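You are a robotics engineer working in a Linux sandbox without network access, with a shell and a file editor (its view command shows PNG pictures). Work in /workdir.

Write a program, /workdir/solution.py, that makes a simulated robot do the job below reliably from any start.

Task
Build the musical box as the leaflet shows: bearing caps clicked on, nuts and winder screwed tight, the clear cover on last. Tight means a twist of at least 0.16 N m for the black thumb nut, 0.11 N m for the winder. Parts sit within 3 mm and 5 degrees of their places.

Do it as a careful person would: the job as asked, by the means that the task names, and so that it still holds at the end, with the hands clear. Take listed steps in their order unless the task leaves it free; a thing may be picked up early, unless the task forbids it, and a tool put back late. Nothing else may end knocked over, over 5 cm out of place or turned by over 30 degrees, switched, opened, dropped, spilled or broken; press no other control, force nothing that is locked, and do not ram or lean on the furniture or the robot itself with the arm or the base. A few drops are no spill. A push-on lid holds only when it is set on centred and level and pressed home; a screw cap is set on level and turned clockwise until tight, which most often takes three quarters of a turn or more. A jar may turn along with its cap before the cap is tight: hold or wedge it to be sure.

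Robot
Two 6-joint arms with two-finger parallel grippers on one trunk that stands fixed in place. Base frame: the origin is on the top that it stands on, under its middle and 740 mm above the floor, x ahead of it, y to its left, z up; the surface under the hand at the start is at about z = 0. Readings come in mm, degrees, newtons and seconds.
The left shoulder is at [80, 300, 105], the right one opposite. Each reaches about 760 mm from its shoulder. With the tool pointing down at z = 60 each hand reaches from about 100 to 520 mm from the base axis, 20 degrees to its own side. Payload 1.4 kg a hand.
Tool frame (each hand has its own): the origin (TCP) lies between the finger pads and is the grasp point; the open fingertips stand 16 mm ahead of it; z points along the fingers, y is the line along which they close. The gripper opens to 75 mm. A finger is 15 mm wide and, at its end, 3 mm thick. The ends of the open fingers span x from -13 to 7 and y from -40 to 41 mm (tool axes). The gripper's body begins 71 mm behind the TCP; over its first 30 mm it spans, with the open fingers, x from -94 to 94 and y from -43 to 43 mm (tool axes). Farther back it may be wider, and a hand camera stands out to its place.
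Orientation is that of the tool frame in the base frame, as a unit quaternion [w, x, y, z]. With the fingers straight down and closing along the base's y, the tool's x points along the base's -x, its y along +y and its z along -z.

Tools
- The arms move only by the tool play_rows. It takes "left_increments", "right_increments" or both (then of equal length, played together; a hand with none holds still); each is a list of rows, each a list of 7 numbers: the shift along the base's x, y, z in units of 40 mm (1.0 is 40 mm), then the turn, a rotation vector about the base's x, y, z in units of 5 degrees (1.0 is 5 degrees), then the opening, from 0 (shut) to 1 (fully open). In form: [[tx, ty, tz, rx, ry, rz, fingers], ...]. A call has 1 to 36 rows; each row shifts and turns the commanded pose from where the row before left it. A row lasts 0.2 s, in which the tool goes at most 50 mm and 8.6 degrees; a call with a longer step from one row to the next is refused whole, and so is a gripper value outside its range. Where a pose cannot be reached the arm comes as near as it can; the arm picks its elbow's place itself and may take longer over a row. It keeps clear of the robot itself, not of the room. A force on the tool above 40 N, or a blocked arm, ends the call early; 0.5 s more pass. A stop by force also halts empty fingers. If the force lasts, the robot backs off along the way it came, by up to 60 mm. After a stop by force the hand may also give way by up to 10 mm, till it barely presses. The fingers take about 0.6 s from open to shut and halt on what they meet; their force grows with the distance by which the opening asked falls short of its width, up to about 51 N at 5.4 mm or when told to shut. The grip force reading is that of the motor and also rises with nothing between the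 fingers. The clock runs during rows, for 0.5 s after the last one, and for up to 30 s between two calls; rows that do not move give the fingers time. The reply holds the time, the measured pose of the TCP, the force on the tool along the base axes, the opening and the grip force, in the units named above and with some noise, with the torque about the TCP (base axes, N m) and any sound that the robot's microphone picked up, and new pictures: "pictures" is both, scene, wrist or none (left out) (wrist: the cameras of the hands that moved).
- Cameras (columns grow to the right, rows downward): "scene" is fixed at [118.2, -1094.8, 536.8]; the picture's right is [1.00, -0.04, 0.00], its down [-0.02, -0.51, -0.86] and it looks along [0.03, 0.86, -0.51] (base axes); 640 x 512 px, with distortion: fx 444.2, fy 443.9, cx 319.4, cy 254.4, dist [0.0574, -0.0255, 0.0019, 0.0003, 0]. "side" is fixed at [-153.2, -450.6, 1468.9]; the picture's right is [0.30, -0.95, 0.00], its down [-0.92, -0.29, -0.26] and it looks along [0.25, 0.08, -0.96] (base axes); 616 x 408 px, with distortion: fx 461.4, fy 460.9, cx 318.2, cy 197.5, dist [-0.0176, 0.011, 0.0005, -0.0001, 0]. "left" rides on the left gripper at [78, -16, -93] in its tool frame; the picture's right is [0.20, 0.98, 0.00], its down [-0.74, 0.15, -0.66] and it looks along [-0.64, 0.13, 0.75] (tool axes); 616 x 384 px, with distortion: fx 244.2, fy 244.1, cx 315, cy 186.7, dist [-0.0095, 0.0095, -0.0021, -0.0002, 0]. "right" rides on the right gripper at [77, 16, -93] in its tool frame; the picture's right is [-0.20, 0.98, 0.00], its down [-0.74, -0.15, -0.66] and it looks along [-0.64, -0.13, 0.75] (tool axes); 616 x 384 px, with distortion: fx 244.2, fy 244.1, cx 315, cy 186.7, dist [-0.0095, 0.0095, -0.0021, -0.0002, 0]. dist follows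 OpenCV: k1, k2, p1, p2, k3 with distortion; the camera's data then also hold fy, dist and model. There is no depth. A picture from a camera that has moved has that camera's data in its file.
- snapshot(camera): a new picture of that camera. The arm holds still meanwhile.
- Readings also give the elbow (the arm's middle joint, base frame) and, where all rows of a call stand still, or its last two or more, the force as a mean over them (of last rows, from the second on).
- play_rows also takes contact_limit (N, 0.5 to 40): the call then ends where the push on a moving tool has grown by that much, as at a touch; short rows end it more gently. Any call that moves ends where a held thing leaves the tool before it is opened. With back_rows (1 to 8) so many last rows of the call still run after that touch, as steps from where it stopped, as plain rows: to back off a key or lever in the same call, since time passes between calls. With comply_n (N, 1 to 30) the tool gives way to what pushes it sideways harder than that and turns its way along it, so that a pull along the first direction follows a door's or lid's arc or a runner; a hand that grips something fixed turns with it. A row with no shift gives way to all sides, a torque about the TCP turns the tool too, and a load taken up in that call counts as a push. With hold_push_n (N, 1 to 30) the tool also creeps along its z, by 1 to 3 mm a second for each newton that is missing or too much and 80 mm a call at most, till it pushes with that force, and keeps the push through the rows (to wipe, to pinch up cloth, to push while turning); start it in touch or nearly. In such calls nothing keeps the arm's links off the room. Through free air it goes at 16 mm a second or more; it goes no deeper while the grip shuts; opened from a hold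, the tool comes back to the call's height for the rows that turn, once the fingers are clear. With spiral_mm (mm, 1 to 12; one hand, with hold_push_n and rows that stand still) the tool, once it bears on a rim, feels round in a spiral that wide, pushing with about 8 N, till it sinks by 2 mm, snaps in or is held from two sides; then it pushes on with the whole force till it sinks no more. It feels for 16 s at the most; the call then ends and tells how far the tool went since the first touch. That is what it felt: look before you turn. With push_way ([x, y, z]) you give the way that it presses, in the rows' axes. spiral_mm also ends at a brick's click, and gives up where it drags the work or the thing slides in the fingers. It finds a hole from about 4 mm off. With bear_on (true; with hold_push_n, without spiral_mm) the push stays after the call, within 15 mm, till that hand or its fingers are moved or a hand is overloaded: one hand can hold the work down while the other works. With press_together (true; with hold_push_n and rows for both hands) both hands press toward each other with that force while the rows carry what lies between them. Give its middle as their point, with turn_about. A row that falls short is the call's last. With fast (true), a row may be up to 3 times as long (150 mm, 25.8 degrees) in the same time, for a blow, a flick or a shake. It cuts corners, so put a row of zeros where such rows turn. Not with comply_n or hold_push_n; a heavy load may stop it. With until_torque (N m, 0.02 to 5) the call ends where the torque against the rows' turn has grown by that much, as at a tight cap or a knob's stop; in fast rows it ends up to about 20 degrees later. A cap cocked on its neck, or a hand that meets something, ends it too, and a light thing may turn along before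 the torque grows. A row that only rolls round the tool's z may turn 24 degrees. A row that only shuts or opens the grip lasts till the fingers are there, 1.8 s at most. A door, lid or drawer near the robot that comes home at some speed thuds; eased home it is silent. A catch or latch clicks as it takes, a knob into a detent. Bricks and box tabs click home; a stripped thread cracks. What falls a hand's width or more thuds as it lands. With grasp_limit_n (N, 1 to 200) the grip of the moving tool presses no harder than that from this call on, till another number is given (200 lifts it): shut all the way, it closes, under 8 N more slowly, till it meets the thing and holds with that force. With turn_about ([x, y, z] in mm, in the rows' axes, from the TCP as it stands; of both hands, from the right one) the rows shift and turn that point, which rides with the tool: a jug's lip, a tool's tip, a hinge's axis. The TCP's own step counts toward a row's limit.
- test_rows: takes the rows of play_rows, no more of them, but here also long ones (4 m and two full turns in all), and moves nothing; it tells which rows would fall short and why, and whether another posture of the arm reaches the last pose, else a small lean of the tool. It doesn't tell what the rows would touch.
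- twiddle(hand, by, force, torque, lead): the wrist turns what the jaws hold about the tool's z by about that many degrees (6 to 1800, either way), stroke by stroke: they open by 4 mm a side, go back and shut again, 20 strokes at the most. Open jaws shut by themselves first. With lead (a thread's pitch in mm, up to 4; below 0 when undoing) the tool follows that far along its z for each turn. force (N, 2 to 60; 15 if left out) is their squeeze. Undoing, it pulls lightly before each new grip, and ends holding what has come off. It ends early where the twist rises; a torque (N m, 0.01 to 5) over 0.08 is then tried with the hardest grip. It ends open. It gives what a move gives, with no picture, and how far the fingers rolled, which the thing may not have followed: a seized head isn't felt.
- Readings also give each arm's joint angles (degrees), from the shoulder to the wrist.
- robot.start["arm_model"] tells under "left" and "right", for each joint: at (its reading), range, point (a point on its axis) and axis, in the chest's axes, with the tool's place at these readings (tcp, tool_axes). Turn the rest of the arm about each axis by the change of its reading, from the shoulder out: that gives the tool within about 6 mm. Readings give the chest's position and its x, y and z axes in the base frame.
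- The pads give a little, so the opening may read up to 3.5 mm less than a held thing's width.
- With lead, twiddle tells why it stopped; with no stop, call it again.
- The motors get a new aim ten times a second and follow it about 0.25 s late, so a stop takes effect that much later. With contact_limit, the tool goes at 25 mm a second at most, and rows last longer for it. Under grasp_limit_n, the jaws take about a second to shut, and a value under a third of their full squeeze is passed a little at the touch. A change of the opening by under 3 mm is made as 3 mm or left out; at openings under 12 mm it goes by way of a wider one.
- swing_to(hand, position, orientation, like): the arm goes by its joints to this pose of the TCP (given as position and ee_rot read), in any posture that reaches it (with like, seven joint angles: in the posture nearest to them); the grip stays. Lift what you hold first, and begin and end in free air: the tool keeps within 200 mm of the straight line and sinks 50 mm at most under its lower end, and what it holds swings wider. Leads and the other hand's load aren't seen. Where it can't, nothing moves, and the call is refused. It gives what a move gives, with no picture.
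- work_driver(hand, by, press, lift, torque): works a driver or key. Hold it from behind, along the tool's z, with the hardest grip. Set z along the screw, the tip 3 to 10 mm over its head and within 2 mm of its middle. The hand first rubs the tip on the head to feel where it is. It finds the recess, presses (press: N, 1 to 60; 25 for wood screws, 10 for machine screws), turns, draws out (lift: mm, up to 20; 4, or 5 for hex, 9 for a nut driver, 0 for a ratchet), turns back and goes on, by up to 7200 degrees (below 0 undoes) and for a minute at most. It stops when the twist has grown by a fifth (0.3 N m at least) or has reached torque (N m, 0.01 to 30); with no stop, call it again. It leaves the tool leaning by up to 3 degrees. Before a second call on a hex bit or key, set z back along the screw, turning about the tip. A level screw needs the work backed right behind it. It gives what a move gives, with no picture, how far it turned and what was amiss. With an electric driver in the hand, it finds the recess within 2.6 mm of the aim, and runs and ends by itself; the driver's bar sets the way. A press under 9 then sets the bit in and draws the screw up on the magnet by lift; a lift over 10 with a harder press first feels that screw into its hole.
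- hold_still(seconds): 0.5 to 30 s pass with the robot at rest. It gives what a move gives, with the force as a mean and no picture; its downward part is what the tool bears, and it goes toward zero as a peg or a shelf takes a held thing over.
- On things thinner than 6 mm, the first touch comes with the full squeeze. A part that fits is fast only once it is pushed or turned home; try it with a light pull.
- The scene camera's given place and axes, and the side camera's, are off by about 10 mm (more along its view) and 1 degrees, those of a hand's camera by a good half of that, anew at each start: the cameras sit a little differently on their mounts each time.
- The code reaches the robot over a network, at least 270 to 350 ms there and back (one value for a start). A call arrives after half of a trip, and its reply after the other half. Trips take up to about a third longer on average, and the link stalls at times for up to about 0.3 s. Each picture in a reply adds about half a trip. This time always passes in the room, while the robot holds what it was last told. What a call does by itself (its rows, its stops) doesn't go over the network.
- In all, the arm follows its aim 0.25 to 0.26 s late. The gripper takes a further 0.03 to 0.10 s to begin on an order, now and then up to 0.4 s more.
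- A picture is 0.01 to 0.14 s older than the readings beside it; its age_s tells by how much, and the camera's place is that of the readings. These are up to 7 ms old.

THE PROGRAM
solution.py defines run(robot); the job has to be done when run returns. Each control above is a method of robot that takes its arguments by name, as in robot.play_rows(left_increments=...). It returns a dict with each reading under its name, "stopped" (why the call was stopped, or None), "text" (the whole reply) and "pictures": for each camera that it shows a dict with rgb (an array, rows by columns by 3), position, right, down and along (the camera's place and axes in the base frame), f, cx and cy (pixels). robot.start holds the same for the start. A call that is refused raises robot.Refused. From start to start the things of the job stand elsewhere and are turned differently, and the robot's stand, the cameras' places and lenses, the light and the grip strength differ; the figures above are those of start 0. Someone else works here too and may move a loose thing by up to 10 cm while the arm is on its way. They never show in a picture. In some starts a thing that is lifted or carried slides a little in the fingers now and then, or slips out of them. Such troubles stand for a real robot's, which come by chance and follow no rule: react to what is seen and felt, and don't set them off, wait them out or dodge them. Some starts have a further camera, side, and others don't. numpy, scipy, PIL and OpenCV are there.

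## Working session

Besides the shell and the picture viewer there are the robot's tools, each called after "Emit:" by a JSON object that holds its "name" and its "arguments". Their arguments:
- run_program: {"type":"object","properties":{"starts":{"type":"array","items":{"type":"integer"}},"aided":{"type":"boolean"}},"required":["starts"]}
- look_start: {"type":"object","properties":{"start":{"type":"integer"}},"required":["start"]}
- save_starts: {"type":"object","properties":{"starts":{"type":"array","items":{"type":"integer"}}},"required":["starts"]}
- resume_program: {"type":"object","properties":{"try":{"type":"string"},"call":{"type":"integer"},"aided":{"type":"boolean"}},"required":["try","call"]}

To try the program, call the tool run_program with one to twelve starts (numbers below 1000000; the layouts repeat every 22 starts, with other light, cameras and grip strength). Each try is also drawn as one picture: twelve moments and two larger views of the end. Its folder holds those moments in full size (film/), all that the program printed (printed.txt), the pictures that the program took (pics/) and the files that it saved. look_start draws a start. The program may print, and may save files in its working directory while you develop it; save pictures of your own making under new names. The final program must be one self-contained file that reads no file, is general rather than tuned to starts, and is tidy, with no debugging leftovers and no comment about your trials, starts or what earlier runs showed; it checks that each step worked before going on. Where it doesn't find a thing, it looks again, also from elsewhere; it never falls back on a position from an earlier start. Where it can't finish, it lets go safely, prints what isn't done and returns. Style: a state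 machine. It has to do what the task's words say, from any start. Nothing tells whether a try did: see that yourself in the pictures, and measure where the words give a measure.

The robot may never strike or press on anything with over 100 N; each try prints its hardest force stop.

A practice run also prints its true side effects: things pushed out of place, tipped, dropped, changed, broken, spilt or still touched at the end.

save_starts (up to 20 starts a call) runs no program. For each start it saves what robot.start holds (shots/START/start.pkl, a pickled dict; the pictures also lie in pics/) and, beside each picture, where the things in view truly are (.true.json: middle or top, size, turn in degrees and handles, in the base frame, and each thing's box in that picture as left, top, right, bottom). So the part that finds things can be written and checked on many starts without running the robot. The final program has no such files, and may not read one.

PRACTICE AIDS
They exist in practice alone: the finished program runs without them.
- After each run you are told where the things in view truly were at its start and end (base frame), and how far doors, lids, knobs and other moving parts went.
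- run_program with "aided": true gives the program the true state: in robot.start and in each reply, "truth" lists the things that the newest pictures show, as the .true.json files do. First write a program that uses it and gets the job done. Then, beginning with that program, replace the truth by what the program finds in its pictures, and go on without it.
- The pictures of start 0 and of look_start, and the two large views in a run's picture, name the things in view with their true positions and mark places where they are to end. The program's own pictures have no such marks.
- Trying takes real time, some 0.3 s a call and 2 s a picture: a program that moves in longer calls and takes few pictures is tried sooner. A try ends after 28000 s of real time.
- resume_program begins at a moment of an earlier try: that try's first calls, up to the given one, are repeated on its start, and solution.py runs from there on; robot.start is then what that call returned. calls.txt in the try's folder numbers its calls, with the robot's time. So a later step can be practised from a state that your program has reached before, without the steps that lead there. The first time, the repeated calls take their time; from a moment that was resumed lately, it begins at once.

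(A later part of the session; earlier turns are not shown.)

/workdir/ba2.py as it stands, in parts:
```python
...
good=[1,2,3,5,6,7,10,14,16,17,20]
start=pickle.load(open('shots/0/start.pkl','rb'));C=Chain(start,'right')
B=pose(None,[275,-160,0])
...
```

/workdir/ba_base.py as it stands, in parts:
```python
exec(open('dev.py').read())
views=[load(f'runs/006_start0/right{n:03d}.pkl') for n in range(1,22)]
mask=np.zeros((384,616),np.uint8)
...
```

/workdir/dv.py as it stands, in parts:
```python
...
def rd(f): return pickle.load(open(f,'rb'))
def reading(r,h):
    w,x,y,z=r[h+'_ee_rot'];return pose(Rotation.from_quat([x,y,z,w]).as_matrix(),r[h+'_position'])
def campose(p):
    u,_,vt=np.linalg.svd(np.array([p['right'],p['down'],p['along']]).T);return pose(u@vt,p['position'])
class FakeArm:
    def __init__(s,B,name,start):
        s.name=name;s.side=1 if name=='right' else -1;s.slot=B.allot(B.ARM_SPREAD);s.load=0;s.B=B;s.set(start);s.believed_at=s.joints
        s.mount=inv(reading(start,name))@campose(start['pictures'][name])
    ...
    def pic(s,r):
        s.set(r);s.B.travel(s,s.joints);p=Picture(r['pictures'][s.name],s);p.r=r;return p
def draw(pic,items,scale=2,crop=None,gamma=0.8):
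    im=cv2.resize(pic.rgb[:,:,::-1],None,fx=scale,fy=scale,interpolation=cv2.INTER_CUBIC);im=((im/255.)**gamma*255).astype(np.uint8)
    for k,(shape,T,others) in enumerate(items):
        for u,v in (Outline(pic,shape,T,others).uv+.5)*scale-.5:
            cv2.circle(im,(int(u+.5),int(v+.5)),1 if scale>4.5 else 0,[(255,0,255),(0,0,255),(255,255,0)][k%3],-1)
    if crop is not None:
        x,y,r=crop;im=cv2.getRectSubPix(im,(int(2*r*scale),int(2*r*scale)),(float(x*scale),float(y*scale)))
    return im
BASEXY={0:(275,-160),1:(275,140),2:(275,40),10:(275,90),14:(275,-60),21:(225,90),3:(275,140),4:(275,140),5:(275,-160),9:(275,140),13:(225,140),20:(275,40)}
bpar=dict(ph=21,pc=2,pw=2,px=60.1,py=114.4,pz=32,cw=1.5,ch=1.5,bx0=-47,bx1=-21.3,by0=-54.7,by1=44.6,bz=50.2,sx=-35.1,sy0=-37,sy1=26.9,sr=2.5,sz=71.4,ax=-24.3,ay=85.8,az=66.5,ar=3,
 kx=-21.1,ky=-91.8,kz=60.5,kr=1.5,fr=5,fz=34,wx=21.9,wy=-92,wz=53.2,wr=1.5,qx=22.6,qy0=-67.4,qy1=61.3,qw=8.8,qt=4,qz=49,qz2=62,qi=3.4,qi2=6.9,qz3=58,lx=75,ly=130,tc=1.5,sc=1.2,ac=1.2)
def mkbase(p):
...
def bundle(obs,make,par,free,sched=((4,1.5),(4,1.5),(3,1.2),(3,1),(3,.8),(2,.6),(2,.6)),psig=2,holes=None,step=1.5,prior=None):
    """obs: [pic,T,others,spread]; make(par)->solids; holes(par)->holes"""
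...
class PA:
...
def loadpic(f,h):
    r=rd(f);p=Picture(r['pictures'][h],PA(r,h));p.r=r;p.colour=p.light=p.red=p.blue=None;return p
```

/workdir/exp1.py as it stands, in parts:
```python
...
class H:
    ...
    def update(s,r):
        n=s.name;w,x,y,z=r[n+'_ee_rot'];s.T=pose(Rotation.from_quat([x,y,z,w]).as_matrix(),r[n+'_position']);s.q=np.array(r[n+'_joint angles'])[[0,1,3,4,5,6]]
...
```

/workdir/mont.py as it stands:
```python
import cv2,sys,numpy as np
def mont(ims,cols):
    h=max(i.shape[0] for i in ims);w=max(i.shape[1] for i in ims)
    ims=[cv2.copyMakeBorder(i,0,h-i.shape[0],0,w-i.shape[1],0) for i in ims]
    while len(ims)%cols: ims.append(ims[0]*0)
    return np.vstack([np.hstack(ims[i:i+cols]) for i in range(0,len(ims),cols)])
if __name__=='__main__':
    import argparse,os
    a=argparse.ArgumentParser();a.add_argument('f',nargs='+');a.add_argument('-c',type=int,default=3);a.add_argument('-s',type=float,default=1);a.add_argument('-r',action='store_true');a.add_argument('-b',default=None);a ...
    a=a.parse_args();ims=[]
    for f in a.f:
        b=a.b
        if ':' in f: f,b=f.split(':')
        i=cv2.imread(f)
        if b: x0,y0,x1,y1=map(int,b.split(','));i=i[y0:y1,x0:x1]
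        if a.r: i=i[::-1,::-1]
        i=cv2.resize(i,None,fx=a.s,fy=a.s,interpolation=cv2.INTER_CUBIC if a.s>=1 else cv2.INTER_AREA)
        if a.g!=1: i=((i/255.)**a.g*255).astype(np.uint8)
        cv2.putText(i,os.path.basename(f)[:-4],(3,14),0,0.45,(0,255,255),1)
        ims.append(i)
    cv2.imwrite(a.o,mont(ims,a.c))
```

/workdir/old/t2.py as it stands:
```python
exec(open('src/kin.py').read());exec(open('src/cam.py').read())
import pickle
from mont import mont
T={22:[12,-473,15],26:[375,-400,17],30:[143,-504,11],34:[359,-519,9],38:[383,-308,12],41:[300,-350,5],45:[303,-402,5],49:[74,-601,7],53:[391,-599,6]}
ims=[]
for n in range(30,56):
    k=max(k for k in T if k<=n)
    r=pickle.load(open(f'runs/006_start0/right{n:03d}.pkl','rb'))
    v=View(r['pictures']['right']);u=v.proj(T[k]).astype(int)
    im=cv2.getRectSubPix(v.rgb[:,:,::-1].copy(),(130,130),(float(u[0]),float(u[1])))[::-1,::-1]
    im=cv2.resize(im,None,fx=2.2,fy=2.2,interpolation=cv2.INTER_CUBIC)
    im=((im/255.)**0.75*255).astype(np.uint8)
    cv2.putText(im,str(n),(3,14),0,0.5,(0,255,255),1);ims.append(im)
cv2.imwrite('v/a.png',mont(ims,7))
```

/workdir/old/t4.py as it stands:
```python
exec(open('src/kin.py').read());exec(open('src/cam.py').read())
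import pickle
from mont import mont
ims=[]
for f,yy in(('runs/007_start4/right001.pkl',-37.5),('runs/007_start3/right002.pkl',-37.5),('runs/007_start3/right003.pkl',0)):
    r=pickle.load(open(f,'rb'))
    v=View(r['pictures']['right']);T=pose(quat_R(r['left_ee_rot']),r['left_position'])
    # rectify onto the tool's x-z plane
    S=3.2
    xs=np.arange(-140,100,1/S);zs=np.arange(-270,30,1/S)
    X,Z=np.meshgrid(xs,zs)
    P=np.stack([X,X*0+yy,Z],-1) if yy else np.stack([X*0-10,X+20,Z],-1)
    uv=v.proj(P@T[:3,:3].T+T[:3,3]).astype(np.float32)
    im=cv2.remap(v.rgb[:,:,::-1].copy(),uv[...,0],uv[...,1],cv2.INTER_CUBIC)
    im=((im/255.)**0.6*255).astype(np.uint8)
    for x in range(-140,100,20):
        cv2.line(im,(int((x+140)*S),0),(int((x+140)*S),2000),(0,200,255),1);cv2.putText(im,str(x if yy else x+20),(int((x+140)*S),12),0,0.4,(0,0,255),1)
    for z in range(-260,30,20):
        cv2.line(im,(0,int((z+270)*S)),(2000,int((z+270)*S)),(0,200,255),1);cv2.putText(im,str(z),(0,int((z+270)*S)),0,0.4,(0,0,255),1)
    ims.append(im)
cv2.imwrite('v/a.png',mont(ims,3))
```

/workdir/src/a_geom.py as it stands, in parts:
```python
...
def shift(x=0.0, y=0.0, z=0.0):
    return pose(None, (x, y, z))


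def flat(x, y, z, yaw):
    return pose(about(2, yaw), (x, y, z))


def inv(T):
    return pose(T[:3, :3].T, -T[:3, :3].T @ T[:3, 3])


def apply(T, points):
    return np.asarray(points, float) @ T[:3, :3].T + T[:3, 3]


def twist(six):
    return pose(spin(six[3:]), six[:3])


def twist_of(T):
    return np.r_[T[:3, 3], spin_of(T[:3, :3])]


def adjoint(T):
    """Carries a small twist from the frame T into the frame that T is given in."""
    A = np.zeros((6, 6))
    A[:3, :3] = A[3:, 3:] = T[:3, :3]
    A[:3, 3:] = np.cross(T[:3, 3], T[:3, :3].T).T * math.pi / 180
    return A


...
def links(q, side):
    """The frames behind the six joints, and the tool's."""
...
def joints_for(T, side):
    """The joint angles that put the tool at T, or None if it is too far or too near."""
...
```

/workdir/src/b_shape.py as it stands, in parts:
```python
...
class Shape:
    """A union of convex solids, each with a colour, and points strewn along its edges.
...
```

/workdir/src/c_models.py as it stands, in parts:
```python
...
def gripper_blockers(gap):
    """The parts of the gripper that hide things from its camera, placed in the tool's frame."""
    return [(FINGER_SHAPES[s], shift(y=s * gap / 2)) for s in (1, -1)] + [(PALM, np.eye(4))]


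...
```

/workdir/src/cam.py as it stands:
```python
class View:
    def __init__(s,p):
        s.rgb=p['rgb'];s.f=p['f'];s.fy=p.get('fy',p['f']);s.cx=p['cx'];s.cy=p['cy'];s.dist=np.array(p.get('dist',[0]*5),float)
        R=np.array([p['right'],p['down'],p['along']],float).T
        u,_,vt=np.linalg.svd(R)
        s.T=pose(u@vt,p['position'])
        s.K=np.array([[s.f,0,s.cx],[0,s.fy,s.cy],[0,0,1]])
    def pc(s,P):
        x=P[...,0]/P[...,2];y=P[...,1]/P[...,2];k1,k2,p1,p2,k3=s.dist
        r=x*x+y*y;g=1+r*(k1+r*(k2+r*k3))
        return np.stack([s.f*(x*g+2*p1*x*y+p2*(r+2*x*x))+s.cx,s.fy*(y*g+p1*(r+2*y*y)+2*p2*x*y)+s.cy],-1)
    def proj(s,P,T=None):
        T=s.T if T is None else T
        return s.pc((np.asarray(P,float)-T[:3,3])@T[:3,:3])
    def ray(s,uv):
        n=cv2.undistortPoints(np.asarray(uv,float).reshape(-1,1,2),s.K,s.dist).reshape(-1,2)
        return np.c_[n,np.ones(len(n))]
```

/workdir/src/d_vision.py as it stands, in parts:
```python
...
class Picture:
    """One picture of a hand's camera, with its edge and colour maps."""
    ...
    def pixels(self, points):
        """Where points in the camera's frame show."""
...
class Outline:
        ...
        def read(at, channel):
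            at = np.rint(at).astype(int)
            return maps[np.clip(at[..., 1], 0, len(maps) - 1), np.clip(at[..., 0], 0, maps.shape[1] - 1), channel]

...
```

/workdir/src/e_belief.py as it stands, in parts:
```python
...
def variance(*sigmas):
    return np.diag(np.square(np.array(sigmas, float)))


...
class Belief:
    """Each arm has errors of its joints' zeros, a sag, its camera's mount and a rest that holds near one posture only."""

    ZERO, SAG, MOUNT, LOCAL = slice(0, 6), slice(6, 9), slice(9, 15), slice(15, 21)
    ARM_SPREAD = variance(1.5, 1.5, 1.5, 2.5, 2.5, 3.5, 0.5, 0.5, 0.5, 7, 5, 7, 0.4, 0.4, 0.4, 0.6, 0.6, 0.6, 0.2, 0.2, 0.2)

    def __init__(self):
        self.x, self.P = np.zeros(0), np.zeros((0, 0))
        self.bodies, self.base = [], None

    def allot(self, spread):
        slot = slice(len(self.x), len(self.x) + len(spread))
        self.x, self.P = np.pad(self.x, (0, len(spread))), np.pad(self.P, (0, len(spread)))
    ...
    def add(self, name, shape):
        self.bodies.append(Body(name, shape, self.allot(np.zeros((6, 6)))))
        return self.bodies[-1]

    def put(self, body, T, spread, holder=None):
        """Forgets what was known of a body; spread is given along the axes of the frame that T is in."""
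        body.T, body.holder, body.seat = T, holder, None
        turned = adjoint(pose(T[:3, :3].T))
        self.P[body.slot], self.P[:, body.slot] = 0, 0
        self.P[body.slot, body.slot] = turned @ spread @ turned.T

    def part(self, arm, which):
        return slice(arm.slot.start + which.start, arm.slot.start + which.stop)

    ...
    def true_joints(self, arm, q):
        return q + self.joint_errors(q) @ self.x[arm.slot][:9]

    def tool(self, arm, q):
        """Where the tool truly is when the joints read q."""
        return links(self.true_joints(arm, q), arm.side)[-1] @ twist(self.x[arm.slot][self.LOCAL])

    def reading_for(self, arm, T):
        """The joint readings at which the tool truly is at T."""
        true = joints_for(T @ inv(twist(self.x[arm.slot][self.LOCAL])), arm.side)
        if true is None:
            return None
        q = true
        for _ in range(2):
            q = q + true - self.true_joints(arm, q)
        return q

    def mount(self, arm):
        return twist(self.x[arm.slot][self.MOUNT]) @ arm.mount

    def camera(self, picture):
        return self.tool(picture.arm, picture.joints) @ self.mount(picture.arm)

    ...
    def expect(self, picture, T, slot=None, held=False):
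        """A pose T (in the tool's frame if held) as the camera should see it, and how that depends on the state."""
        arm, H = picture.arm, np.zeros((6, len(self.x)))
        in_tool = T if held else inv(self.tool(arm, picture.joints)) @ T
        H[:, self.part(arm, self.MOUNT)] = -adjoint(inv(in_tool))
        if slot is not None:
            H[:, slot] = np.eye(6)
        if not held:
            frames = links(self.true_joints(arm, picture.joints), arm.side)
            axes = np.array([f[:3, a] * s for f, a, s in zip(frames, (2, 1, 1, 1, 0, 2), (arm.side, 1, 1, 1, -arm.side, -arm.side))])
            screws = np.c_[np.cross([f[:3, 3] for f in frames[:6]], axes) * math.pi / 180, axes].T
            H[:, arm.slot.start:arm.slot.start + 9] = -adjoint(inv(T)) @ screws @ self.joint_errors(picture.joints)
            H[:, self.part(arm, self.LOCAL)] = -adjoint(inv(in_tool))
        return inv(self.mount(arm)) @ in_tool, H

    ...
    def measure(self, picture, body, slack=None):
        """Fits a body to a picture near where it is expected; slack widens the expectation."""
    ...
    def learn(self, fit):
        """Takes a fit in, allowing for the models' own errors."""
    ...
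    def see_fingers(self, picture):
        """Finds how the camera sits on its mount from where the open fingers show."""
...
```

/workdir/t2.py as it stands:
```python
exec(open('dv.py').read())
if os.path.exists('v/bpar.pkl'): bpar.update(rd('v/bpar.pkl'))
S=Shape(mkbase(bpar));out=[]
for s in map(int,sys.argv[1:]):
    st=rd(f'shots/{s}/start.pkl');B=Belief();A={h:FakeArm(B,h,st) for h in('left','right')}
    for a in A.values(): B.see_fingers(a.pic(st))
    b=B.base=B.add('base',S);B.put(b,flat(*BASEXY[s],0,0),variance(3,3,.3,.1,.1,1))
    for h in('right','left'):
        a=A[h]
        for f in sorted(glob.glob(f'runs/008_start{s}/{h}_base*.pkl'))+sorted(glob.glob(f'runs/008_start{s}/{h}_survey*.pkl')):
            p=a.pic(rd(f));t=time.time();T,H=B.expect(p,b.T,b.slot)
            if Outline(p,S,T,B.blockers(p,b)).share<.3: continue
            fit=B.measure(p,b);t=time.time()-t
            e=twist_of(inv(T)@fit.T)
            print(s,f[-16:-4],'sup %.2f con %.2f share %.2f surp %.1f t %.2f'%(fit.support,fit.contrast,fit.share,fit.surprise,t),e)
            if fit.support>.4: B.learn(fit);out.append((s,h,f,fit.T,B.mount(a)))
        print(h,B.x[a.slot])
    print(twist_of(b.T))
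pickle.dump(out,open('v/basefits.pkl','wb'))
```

View /workdir/v/a.png

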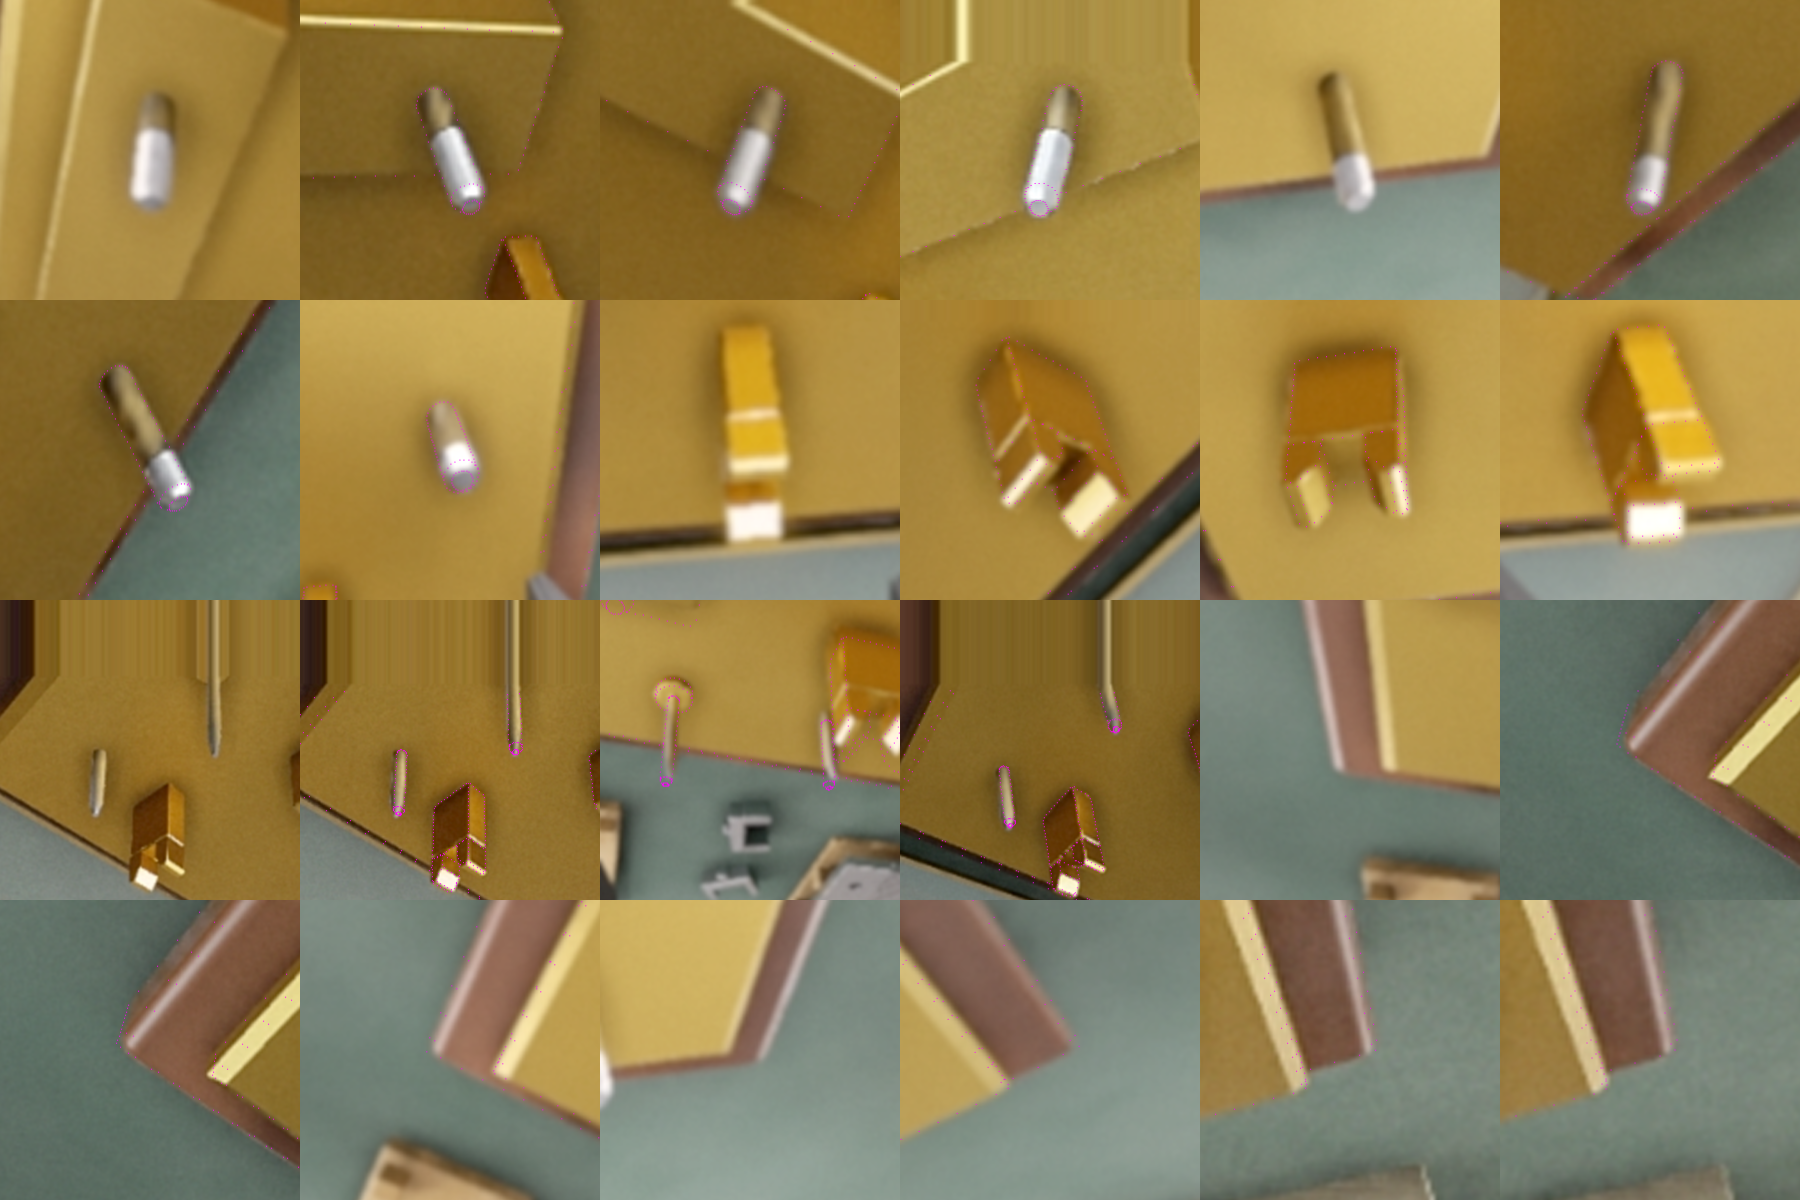

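```bash
cd /workdir; cat > t5.py <<'E'
exec(open('t4.py').read().split("free=[")[0])
Ts,par=rd('v/ba_all.pkl')
for o,T in zip(obs,Ts): o[1]=T
free=[k for k in bpar if k not in('kr','wr','lx','ly','tc','sc','ac','sr','ar')]
for init in(dict(px=63,py=118,cw=4,ch=4,pc=2,pw=2,ph=20),dict(px=62.5,py=117.5,cw=3,ch=4,pc=1.5,pw=1.5,ph=22),dict(px=63,py=118,cw=4,ch=5,pc=2,pw=2,ph=24)):
  T2,p2,S,mv=bundle(obs,mkbase,{**par,**init},free,sched=((4,1.5),(4,1.2),(3,1.2),(3,1),(3,1),(3,.8),(3,.8),(2,.6),(2,.6),(2,.6)),psig=1)
  for k in(0,1):
    z=np.round(S.points[:,2],1);h=np.abs(S.tangents[:,2])<.01
    print([(zz.item(),round(S.sup[m]@S.cnt[m]/S.cnt[m].sum(),2).item(),S.cnt[m].sum().item()) for zz in np.unique(z[(S.owner==k)&h]) for m in [(S.owner==k)&h&(z==zz)] if S.cnt[m].sum()])
  pickle.dump((T2,p2),open(f"v/ba_c{init['ph']}.pkl",'wb'))
E
python t5.py
```

```text
rms 0.73 support 0.69

rms 0.52 support 0.62
ph=21.08 pc=2.38 pw=2.26 px=61.35 py=116.71 pz=31.42 cw=3.03 ch=4.58 bx0=-48.26 bx1=-22.29 by0=-55.01 by1=44.97 bz=49.75 sx=-36.16 sy0=-37.14 sy1=27.09 sz=70.44 ax=-24.19 ay=90.28 az=62.54 kx=-22.11 ky=-92.52 kz=60.88 fr=5.1 fz=33.39 wx=21.2 wy=-92.59 wz=52.72 qx=22.15 qy0=-67.93 qy1=61.78 qw=8.61 qt=3.95 qz=52.81 qz2=61.45 qi=3.47 qi2=6.82 qz3=57.82
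[(0.0, 0.68, 178), (18.7, 0.73, 3920), (21.1, 0.58, 5497)]
[(21.1, 0.67, 555), (26.8, 0.75, 3222), (31.4, 0.78, 6210)]
rms 0.51 support 0.62
ph=19.05 pc=1.5? pw=-0.08 px=61.47 py=117.0 pz=31.47 cw=3.02 ch=4.36 bx0=-48.37 bx1=-22.34 by0=-55.16 by1=45.06 bz=49.88 sx=-36.25 sy0=-37.27 sy1=27.12 sz=70.63 ax=-24.25 ay=90.51 az=62.75 kx=-22.16 ky=-92.75 kz=60.99 fr=5.09 fz=33.49 wx=21.26 wy=-92.81 wz=52.77 qx=22.21 qy0=-68.09 qy1=61.93 qw=8.63 qt=3.96 qz=52.94 qz2=61.62 qi=3.48 qi2=6.85 qz3=57.96
[(0.0, 0.68, 179), (19.1, 0.7, 5348)]
[(19.1, 0.56, 543), (27.1, 0.74, 3299), (31.5, 0.77, 6178)]
rms 0.51 support 0.62
ph=24.25? pc=5.34? pw=2.0? px=61.46 py=116.89 pz=31.38 cw=3.08 ch=4.53 bx0=-48.31 bx1=-22.31 by0=-55.08 by1=45.02 bz=49.75 sx=-36.19 sy0=-37.19 sy1=27.12 sz=70.46 ax=-24.22 ay=90.38 az=62.57 kx=-22.13 ky=-92.62 kz=60.89 fr=5.09 fz=33.42 wx=21.23 wy=-92.68 wz=52.63 qx=22.18 qy0=-67.98 qy1=61.85 qw=8.63 qt=3.96 qz=52.81 qz2=61.49 qi=3.47 qi2=6.85 qz3=57.82
[(0.0, 0.68, 179), (19.3, 0.7, 5378)]
[(19.3, 0.72, 545), (27.2, 0.75, 3273), (31.6, 0.78, 6181)]
```

```bash
cd /workdir; python - <<'E'
exec(open('dv.py').read())
T,p=rd('v/ba_c22.pkl');p.update(ph=19.2,pc=0.3,pw=0.3)
pickle.dump(p,open('v/bpar.pkl','wb'))
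E
python t2.py 0 1 2 10 14 21 > v/log.txt; grep -v sup v/log.txt; cat > t6.py <<'E'
exec(open('dv.py').read())
from scipy.optimize import least_squares
bpar.update(rd('v/bpar.pkl'));S=Shape(mkbase(bpar))
if not os.path.exists('v/free.pkl'):
    out=[]
    for s,h,f,T,m in rd('v/basefits.pkl'):
        r=rd(f);p=Picture(r['pictures'][h],PA(r,h));o=[(a,inv(m)@b) for a,b in gripper_blockers(p.gap)]
        fit=Fit(p,S,T,variance(3,3,3,1,1,1),o);fit=Fit(p,S,fit.T,variance(3,3,3,1,1,1),o)
        st=rd(f'shots/{s}/start.pkl');B=Belief();a=FakeArm(B,h,st)
        out.append(dict(s=s,h=h,f=f,T=fit.T,info=fit.information,q=p.joints,cam=campose(r['pictures'][h]),X=a.mount,read=reading(r,h),F=r[h+'_ft_force'],M=r[h+'_torque'],qr=np.array(r[h+'_joint angles'])[[0,1,3,4,5,6]]))
    fm={}
    for s in(0,1,2,10,14,21):
        st=rd(f'shots/{s}/start.pkl');B=Belief()
        for h in('left','right'): a=FakeArm(B,h,st);B.see_fingers(a.pic(st));fm[s,h]=(B.x[a.slot][9:15].copy(),B.P[a.slot,a.slot][9:15,9:15].copy())
    pickle.dump((out,fm),open('v/free.pkl','wb'))
E
python t6.py
```

```text
right [ 0.11  0.39  0.36  1.15  1.6  -4.31  0.12  0.59  0.6  -0.88 -7.86 -0.44  0.47 -0.53  0.22 -0.06 -0.03  0.01  0.01  0.    0.01]
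left [ 0.99  1.11 -1.11  0.99  2.42 -0.17  0.31  0.91  0.45 -4.02 -0.85 -7.2  -0.76 -0.31 -0.3   0.04 -0.79  0.43 -0.05  0.24  0.23]
[ 266.81 -162.81   -0.09   -0.05    0.32   -0.37]
right [-0.34  0.09  0.64  0.09  0.2   1.23  0.5   0.13  0.15  0.89 -2.21 -1.94 -0.33  0.43  0.2  -0.06 -0.06 -0.03 -0.02 -0.02  0.03]
left [-0.71  0.22  0.27  1.32  0.65  1.17  0.15  0.75  1.02 -3.75 -0.45 -0.88  0.19 -0.36  0.39 -1.08 -0.44 -0.44 -0.27 -0.07 -0.04]
[268.65 141.12   0.07  -0.02   0.24   0.46]
right [ 0.51  0.53  0.1  -1.49  0.42  0.85  0.31  0.2   0.15 -3.65  7.41  5.98 -0.57 -0.3   0.03 -0.05  0.   -0.06 -0.01 -0.02  0.01]
left [-1.27  0.37  0.42  0.51 -0.39 -0.88 -0.01  0.33  0.2   6.94  1.14 -4.88 -0.4   0.31 -0.22 -0.03 -0.32  0.16 -0.27 -0.04 -0.15]
[275.32  44.59   0.06   0.12   0.27   0.8 ]
right [-1.08  0.96  0.47  1.22 -0.11  3.89 -0.01  0.46  0.19 -4.83 -0.76 -2.51  0.72 -0.42 -0.31 -0.05 -0.03 -0.07 -0.01 -0.03  0.02]
left [  0.41  -0.3    0.52  -0.23   0.69   1.92   0.31   0.44   0.56 -13.55  -4.03  10.12   0.41  -0.08   0.5    0.68  -0.18  -0.08   0.13   0.02   0.05]
[272.38  89.35   0.1    0.07   0.26  -0.73]
right [-2.06  0.41  0.8   2.35 -1.6   2.35 -0.03  0.37  0.24 -9.49 -0.24  7.93 -0.38  0.15  0.12 -0.06 -0.06 -0.01  0.02 -0.02  0.  ]
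left [ 0.44 -0.46  1.04  1.23  0.36 -2.16  0.38  0.2   0.15 -6.04  0.92  1.84  0.42 -0.54  0.84  0.52 -0.04 -0.2  -0.2   0.21  0.08]
[263.21 -58.58   0.11   0.13   0.21  -0.62]
right [ 0.47  0.11  0.33  0.14  2.65  1.19  0.2   0.43  0.23 -1.85 -0.65  6.69  0.27  0.54  0.02 -0.04 -0.06 -0.02 -0.01 -0.01  0.01]
left [-1.76  0.58  0.58  2.88 -0.4   0.37 -0.03  1.04  0.89  4.77  2.35  5.74  0.03  0.01 -0.35 -0.32  0.2  -0.55 -0.06  0.15 -0.09]
[214.34  91.3    0.18  -0.02   0.09   1.08]
```

```bash
cd /workdir; cat > t7.py <<'E'
exec(open('dv.py').read())
from scipy.optimize import least_squares
out,fm=rd('v/free.pkl')
def grav(q):
    F=links(q,1);com=[(apply(F[1],(0,0,150)),1.3),(apply(F[2],(-50,0,120)),1.0),(apply(F[3],(0,0,-50)),.45),(apply(F[4],(0,0,-30)),.4),(apply(F[6],(-25,0,-95)),.9)]
    ax=[F[0][:3,2],F[1][:3,1],F[2][:3,1],F[3][:3,1],-F[4][:3,0],-F[5][:3,2]]
    return np.array([sum(np.cross(c-F[i][:3,3],[0,0,-9.81e-3*m])@ax[i] for c,m in com[max(0,i-1):]) for i in range(6)])
G={}
for d in out:
    d['g']=grav(d['q']);G.setdefault((d['s'],d['h']),[]).append(d)
    sight=inv(d['T'])[:3,3];R=variance(.2,.2,.2,.06,.06,.06);R[:3,:3]+=np.outer(sight,sight)*.002**2
    d['L']=np.linalg.cholesky(np.linalg.inv(np.linalg.inv(d['info']+1e-6*np.eye(6))*4+R)).T
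def model(d,x,terms,gl):
    side=1 if d['h']=='right' else -1;q=d['q']+x[:6];i=12;W=np.eye(4);E=np.eye(4)
    for t in terms:
        if t=='sag': q=q+x[i:i+6]*d['g']/[1,5,4,1,.7,.3];i+=6
        if t=='gain': q=q+x[i:i+6]*(d['q']-[0,20,80,60,90,0])/50;i+=6
        if t=='sin': q=q+x[i:i+6]*np.sin(np.radians(d['q']*2))+x[i+6:i+12]*np.cos(np.radians(d['q']*2));i+=12
        if t=='base': W=shift(60,-300*side,0)@twist(x[i:i+6]*[4,4,4,1,1,0])@shift(-60,300*side,0);i+=6
        if t=='tool': E=twist(x[i:i+6]*[4,4,4,1,1,0]);i+=6
        if t=='play': q=q+x[i:i+6]*np.tanh(d['g']/.1);i+=6
    return W@links(q,side)[-1]@E@twist(x[6:12])@d['X']
NP=dict(sag=6,gain=6,sin=12,base=6,tool=6,play=6)
def run(terms,gl=(0,0),show=False):
    tot=[];X=[]
    for (s,h),D in G.items():
        n=12+sum(NP[t] for t in terms);Lm=np.linalg.cholesky(np.linalg.inv(fm[s,h][1])).T
        def raw(x):
            o=[]
            for d in D:
                T=d['T'].copy();T[:3,3]*=1+gl[1];o.append(twist_of(inv(T)@inv(model(d,x,terms,gl))@flat(*BASEXY[s],gl[0],0)))
            return o
        def res(x): return np.r_[np.concatenate([d['L']@e for d,e in zip(D,raw(x))]),x[:6]/3,Lm@(x[6:12]-fm[s,h][0]),x[12:]/1]
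        o=least_squares(res,np.r_[np.zeros(6),fm[s,h][0],np.zeros(n-12)],method='lm');tot.append(2*o.cost/len(D)/6);X+=raw(o.x)
        if show: print(s,h[0],o.x[:6],o.x[12:],round(tot[-1],1))
    print(terms,gl,'chi %.2f'%np.mean(tot),np.std(X,0))
if __name__=='__main__':
  for t in([],['sag'],['base'],['gain'],['tool'],['play'],['sag','base']): run(t,(1,0))
E
time python t7.py
```

```text
[] (1, 0) chi 12.55 [1.48 1.68 1.43 0.35 0.42 0.35]
['sag'] (1, 0) chi 10.19 [1.41 1.62 1.29 0.38 0.45 0.36]
['base'] (1, 0) chi 2.49 [0.78 0.56 0.67 0.23 0.27 0.15]
['gain'] (1, 0) chi 8.17 [1.19 1.15 0.86 0.37 0.43 0.43]
['tool'] (1, 0) chi 11.47 [1.45 1.69 1.5  0.37 0.41 0.34]
['play'] (1, 0) chi 11.17 [1.39 1.75 1.46 0.36 0.43 0.36]
['sag', 'base'] (1, 0) chi 2.02 [0.73 0.57 0.67 0.22 0.28 0.15]
real	0m31.056s
user	0m31.051s
sys	0m0.080s
```

```bash
cd /workdir; cat > t8b.py <<'E'
exec(open('t7.py').read().split("if __name__")[0])
run(['base'],(1,0),True)
for gl in((1,.005),(1,-.005),(1,.01),(3,0),(-1,0)): run(['base'],gl)
for t in(['base','gain'],['base','play'],['base','sin'],['base','tool']): run(t,(1,0))
E
time python t8b.py
```

```text
0 r [ 0.27  0.72 -0.01  2.    1.29 -4.82] [ 2.55  0.74 -1.23 -0.03 -0.83  0.  ] 2.0
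0 l [-0.15  0.62  0.98 -0.14  1.27 -0.43] [ 0.94  0.47  1.46  1.17 -1.    0.  ] 2.2
1 r [-0.12  1.5   0.48 -0.03 -0.53  1.17] [ 1.25 -0.79  0.56 -0.05 -1.1   0.  ] 2.9
1 l [0.69 0.21 0.47 1.87 0.42 1.96] [ 3.07  1.01 -1.1   0.2  -0.58  0.  ] 3.6
2 r [ 0.1   1.12  0.77 -1.94 -0.15  0.7 ] [-0.69 -0.63  0.35 -0.12 -1.09  0.  ] 1.9
2 l [-0.34 -0.1  -0.45  1.35 -0.8  -0.85] [ 0.85  0.54 -1.05  0.66  0.    0.  ] 0.9
10 r [-0.1   1.64  0.72  0.99 -0.8   3.95] [ 2.68 -1.62  0.39 -0.19 -1.3   0.  ] 2.9
10 l [ 0.04 -0.64 -1.5   1.55 -0.01  2.15] [-0.02  1.33 -1.82  1.16  0.22  0.  ] 1.9
14 r [-0.59  0.36  1.02  2.7  -1.8   2.33] [ 4.04 -1.   -0.42 -0.29 -0.68  0.  ] 2.4
14 l [ 0.31  0.5   1.75 -0.08 -0.13 -1.81] [ 2.78  0.66  1.53  0.18 -0.53  0.  ] 3.4
21 r [0.84 1.16 0.49 0.12 2.24 1.1 ] [ 1.25 -0.3   0.22  0.35 -0.85  0.  ] 3.3
21 l [ 0.37  0.29 -1.07  5.18 -0.98  1.27] [ 4.82  1.84 -2.23  0.55 -0.24  0.  ] 2.3
['base'] (1, 0) chi 2.49 [0.78 0.56 0.67 0.23 0.27 0.15]
['base'] (1, 0.005) chi 2.71 [0.91 0.75 0.81 0.24 0.27 0.15]
['base'] (1, -0.005) chi 2.46 [0.69 0.51 0.58 0.23 0.28 0.16]
['base'] (1, 0.01) chi 3.11 [1.06 1.   0.98 0.26 0.28 0.15]
['base'] (3, 0) chi 2.49 [0.78 0.56 0.67 0.23 0.27 0.15]
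['base'] (-1, 0) chi 2.50 [0.78 0.57 0.67 0.23 0.27 0.15]
['base', 'gain'] (1, 0) chi 2.01 [0.71 0.57 0.63 0.21 0.28 0.14]
['base', 'play'] (1, 0) chi 2.04 [0.76 0.65 0.67 0.21 0.28 0.15]
['base', 'sin'] (1, 0) chi 1.68 [0.74 0.6  0.76 0.22 0.27 0.13]
['base', 'tool'] (1, 0) chi 2.16 [0.76 0.57 0.68 0.23 0.27 0.15]
real	0m56.383s
user	0m56.269s
sys	0m0.083s
```

```bash
cd /workdir; python - <<'E'
s=open('src/e_belief.py').read()
s=s.replace('''"""Each arm has errors of its joints' zeros, a sag, its camera's mount and a rest that holds near one posture only."""''','''"""Each arm has errors of its joints' zeros, a sag, errors of its camera's mount and of its own stand,
    and a rest that holds near one posture only."""''')
s=s.replace("ZERO, SAG, MOUNT, LOCAL = slice(0, 6), slice(6, 9), slice(9, 15), slice(15, 21)","JOINTS, MOUNT, LOCAL, STAND = slice(0, 9), slice(9, 15), slice(15, 21), slice(21, 27)")
s=s.replace("variance(1.5, 1.5, 1.5, 2.5, 2.5, 3.5, 0.5, 0.5, 0.5, 7, 5, 7, 0.4, 0.4, 0.4, 0.6, 0.6, 0.6, 0.2, 0.2, 0.2)","""variance(0.8, 1.0, 1.2, 2.5, 2.0, 3.0, 0.5, 0.5, 0.5, 7, 5, 7, 0.4, 0.4, 0.4,
                          0.6, 0.6, 0.6, 0.2, 0.2, 0.2, 9, 5, 5, 0.7, 0.8, 0.1)""")
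s=s.replace("self.x[arm.slot][:9]","self.x[arm.slot][self.JOINTS]")
s=s.replace('''        return links(self.true_joints(arm, q), arm.side)[-1] @ twist(self.x[arm.slot][self.LOCAL])''','''        return self.stand(arm) @ links(self.true_joints(arm, q), arm.side)[-1] @ twist(self.x[arm.slot][self.LOCAL])''')
s=s.replace('''    def tool(self, arm, q):''','''    def stand(self, arm):
        return arm.foot @ twist(self.x[arm.slot][self.STAND]) @ inv(arm.foot)

    def tool(self, arm, q):''')
s=s.replace("joints_for(T @ inv(","joints_for(inv(self.stand(arm)) @ T @ inv(")
s=s.replace("H[:, arm.slot.start:arm.slot.start + 9] = -adjoint(inv(T)) @ screws","H[:, self.part(arm, self.STAND)] = -adjoint(inv(T) @ arm.foot)\n            H[:, self.part(arm, self.JOINTS)] = -adjoint(inv(T) @ self.stand(arm)) @ screws")
open('src/e_belief.py','w').write(s)
s=open('dv.py').read()
s=s.replace("s.load=0;s.B=B;","s.load=0;s.B=B;s.foot=shift(60,-300*s.side,0);")
open('dv.py','w').write(s)
E
cat > t9.py <<'E'
exec(open('dv.py').read())
from truth import things
bpar.update(rd('v/bpar.pkl'));S=Shape(mkbase(bpar))
st=rd('shots/0/start.pkl');B=Belief();a=FakeArm(B,'right',st);B.see_fingers(a.pic(st))
b=B.base=B.add('base',S);B.put(b,flat(275,-160,1,0),variance(.3,.3,.3,.05,.05,.1))
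for f in sorted(glob.glob('runs/008_start0/right_base*.pkl'))+[f'runs/006_start0/right{n:03d}.pkl' for n in range(1,22)]:
    p=a.pic(rd(f));fit=B.measure(p,b)
    if fit.support>.45 and fit.share>.2: B.learn(fit)
print(B.x[a.slot]);cams={}
for n in range(22,56):
    p=a.pic(rd(f'runs/006_start0/right{n:03d}.pkl'));cams[n]=B.camera(p)
pickle.dump((cams,B.mount(a)),open('v/cams0.pkl','wb'))
ims=[]
for c,r,ns in(((300,-350,5),24,(41,42,43)),((303,-402,5),24,(45,46,47)),((391,-599,6),24,(53,54,55)),((383,-308,12),24,(38,39,40)),((359,-519,9),24,(34,35,36)),((74,-601,7),20,(49,50,51)),((143,-504,11),30,(30,31,32)),((12+49,-473+36,15),36,(22,23,24)),((12-49,-473-36,15),36,(22,23,24)),((220,-400,7),70,(30,42,39))):
    for n in ns:
        p=loadpic(f'runs/006_start0/right{n:03d}.pkl','right');q=apply(inv(cams[n]),c);rr=r*244/q[2];ims.append(draw(p,[],150/rr,(*p.pixels(q),rr))[:298,:298])
cv2.imwrite('v/a.png',mont(ims,6))
E
python t9.py
```

```text
[ 0.25  0.73 -0.22  1.62  1.41 -4.57 -0.01  0.6   0.76 -1.02 -7.74 -0.39  0.53 -0.51  0.21 -0.3  -0.01 -0.13 -0.02  0.    0.02  8.73  2.85 -2.77 -0.08 -0.71  0.01]
```

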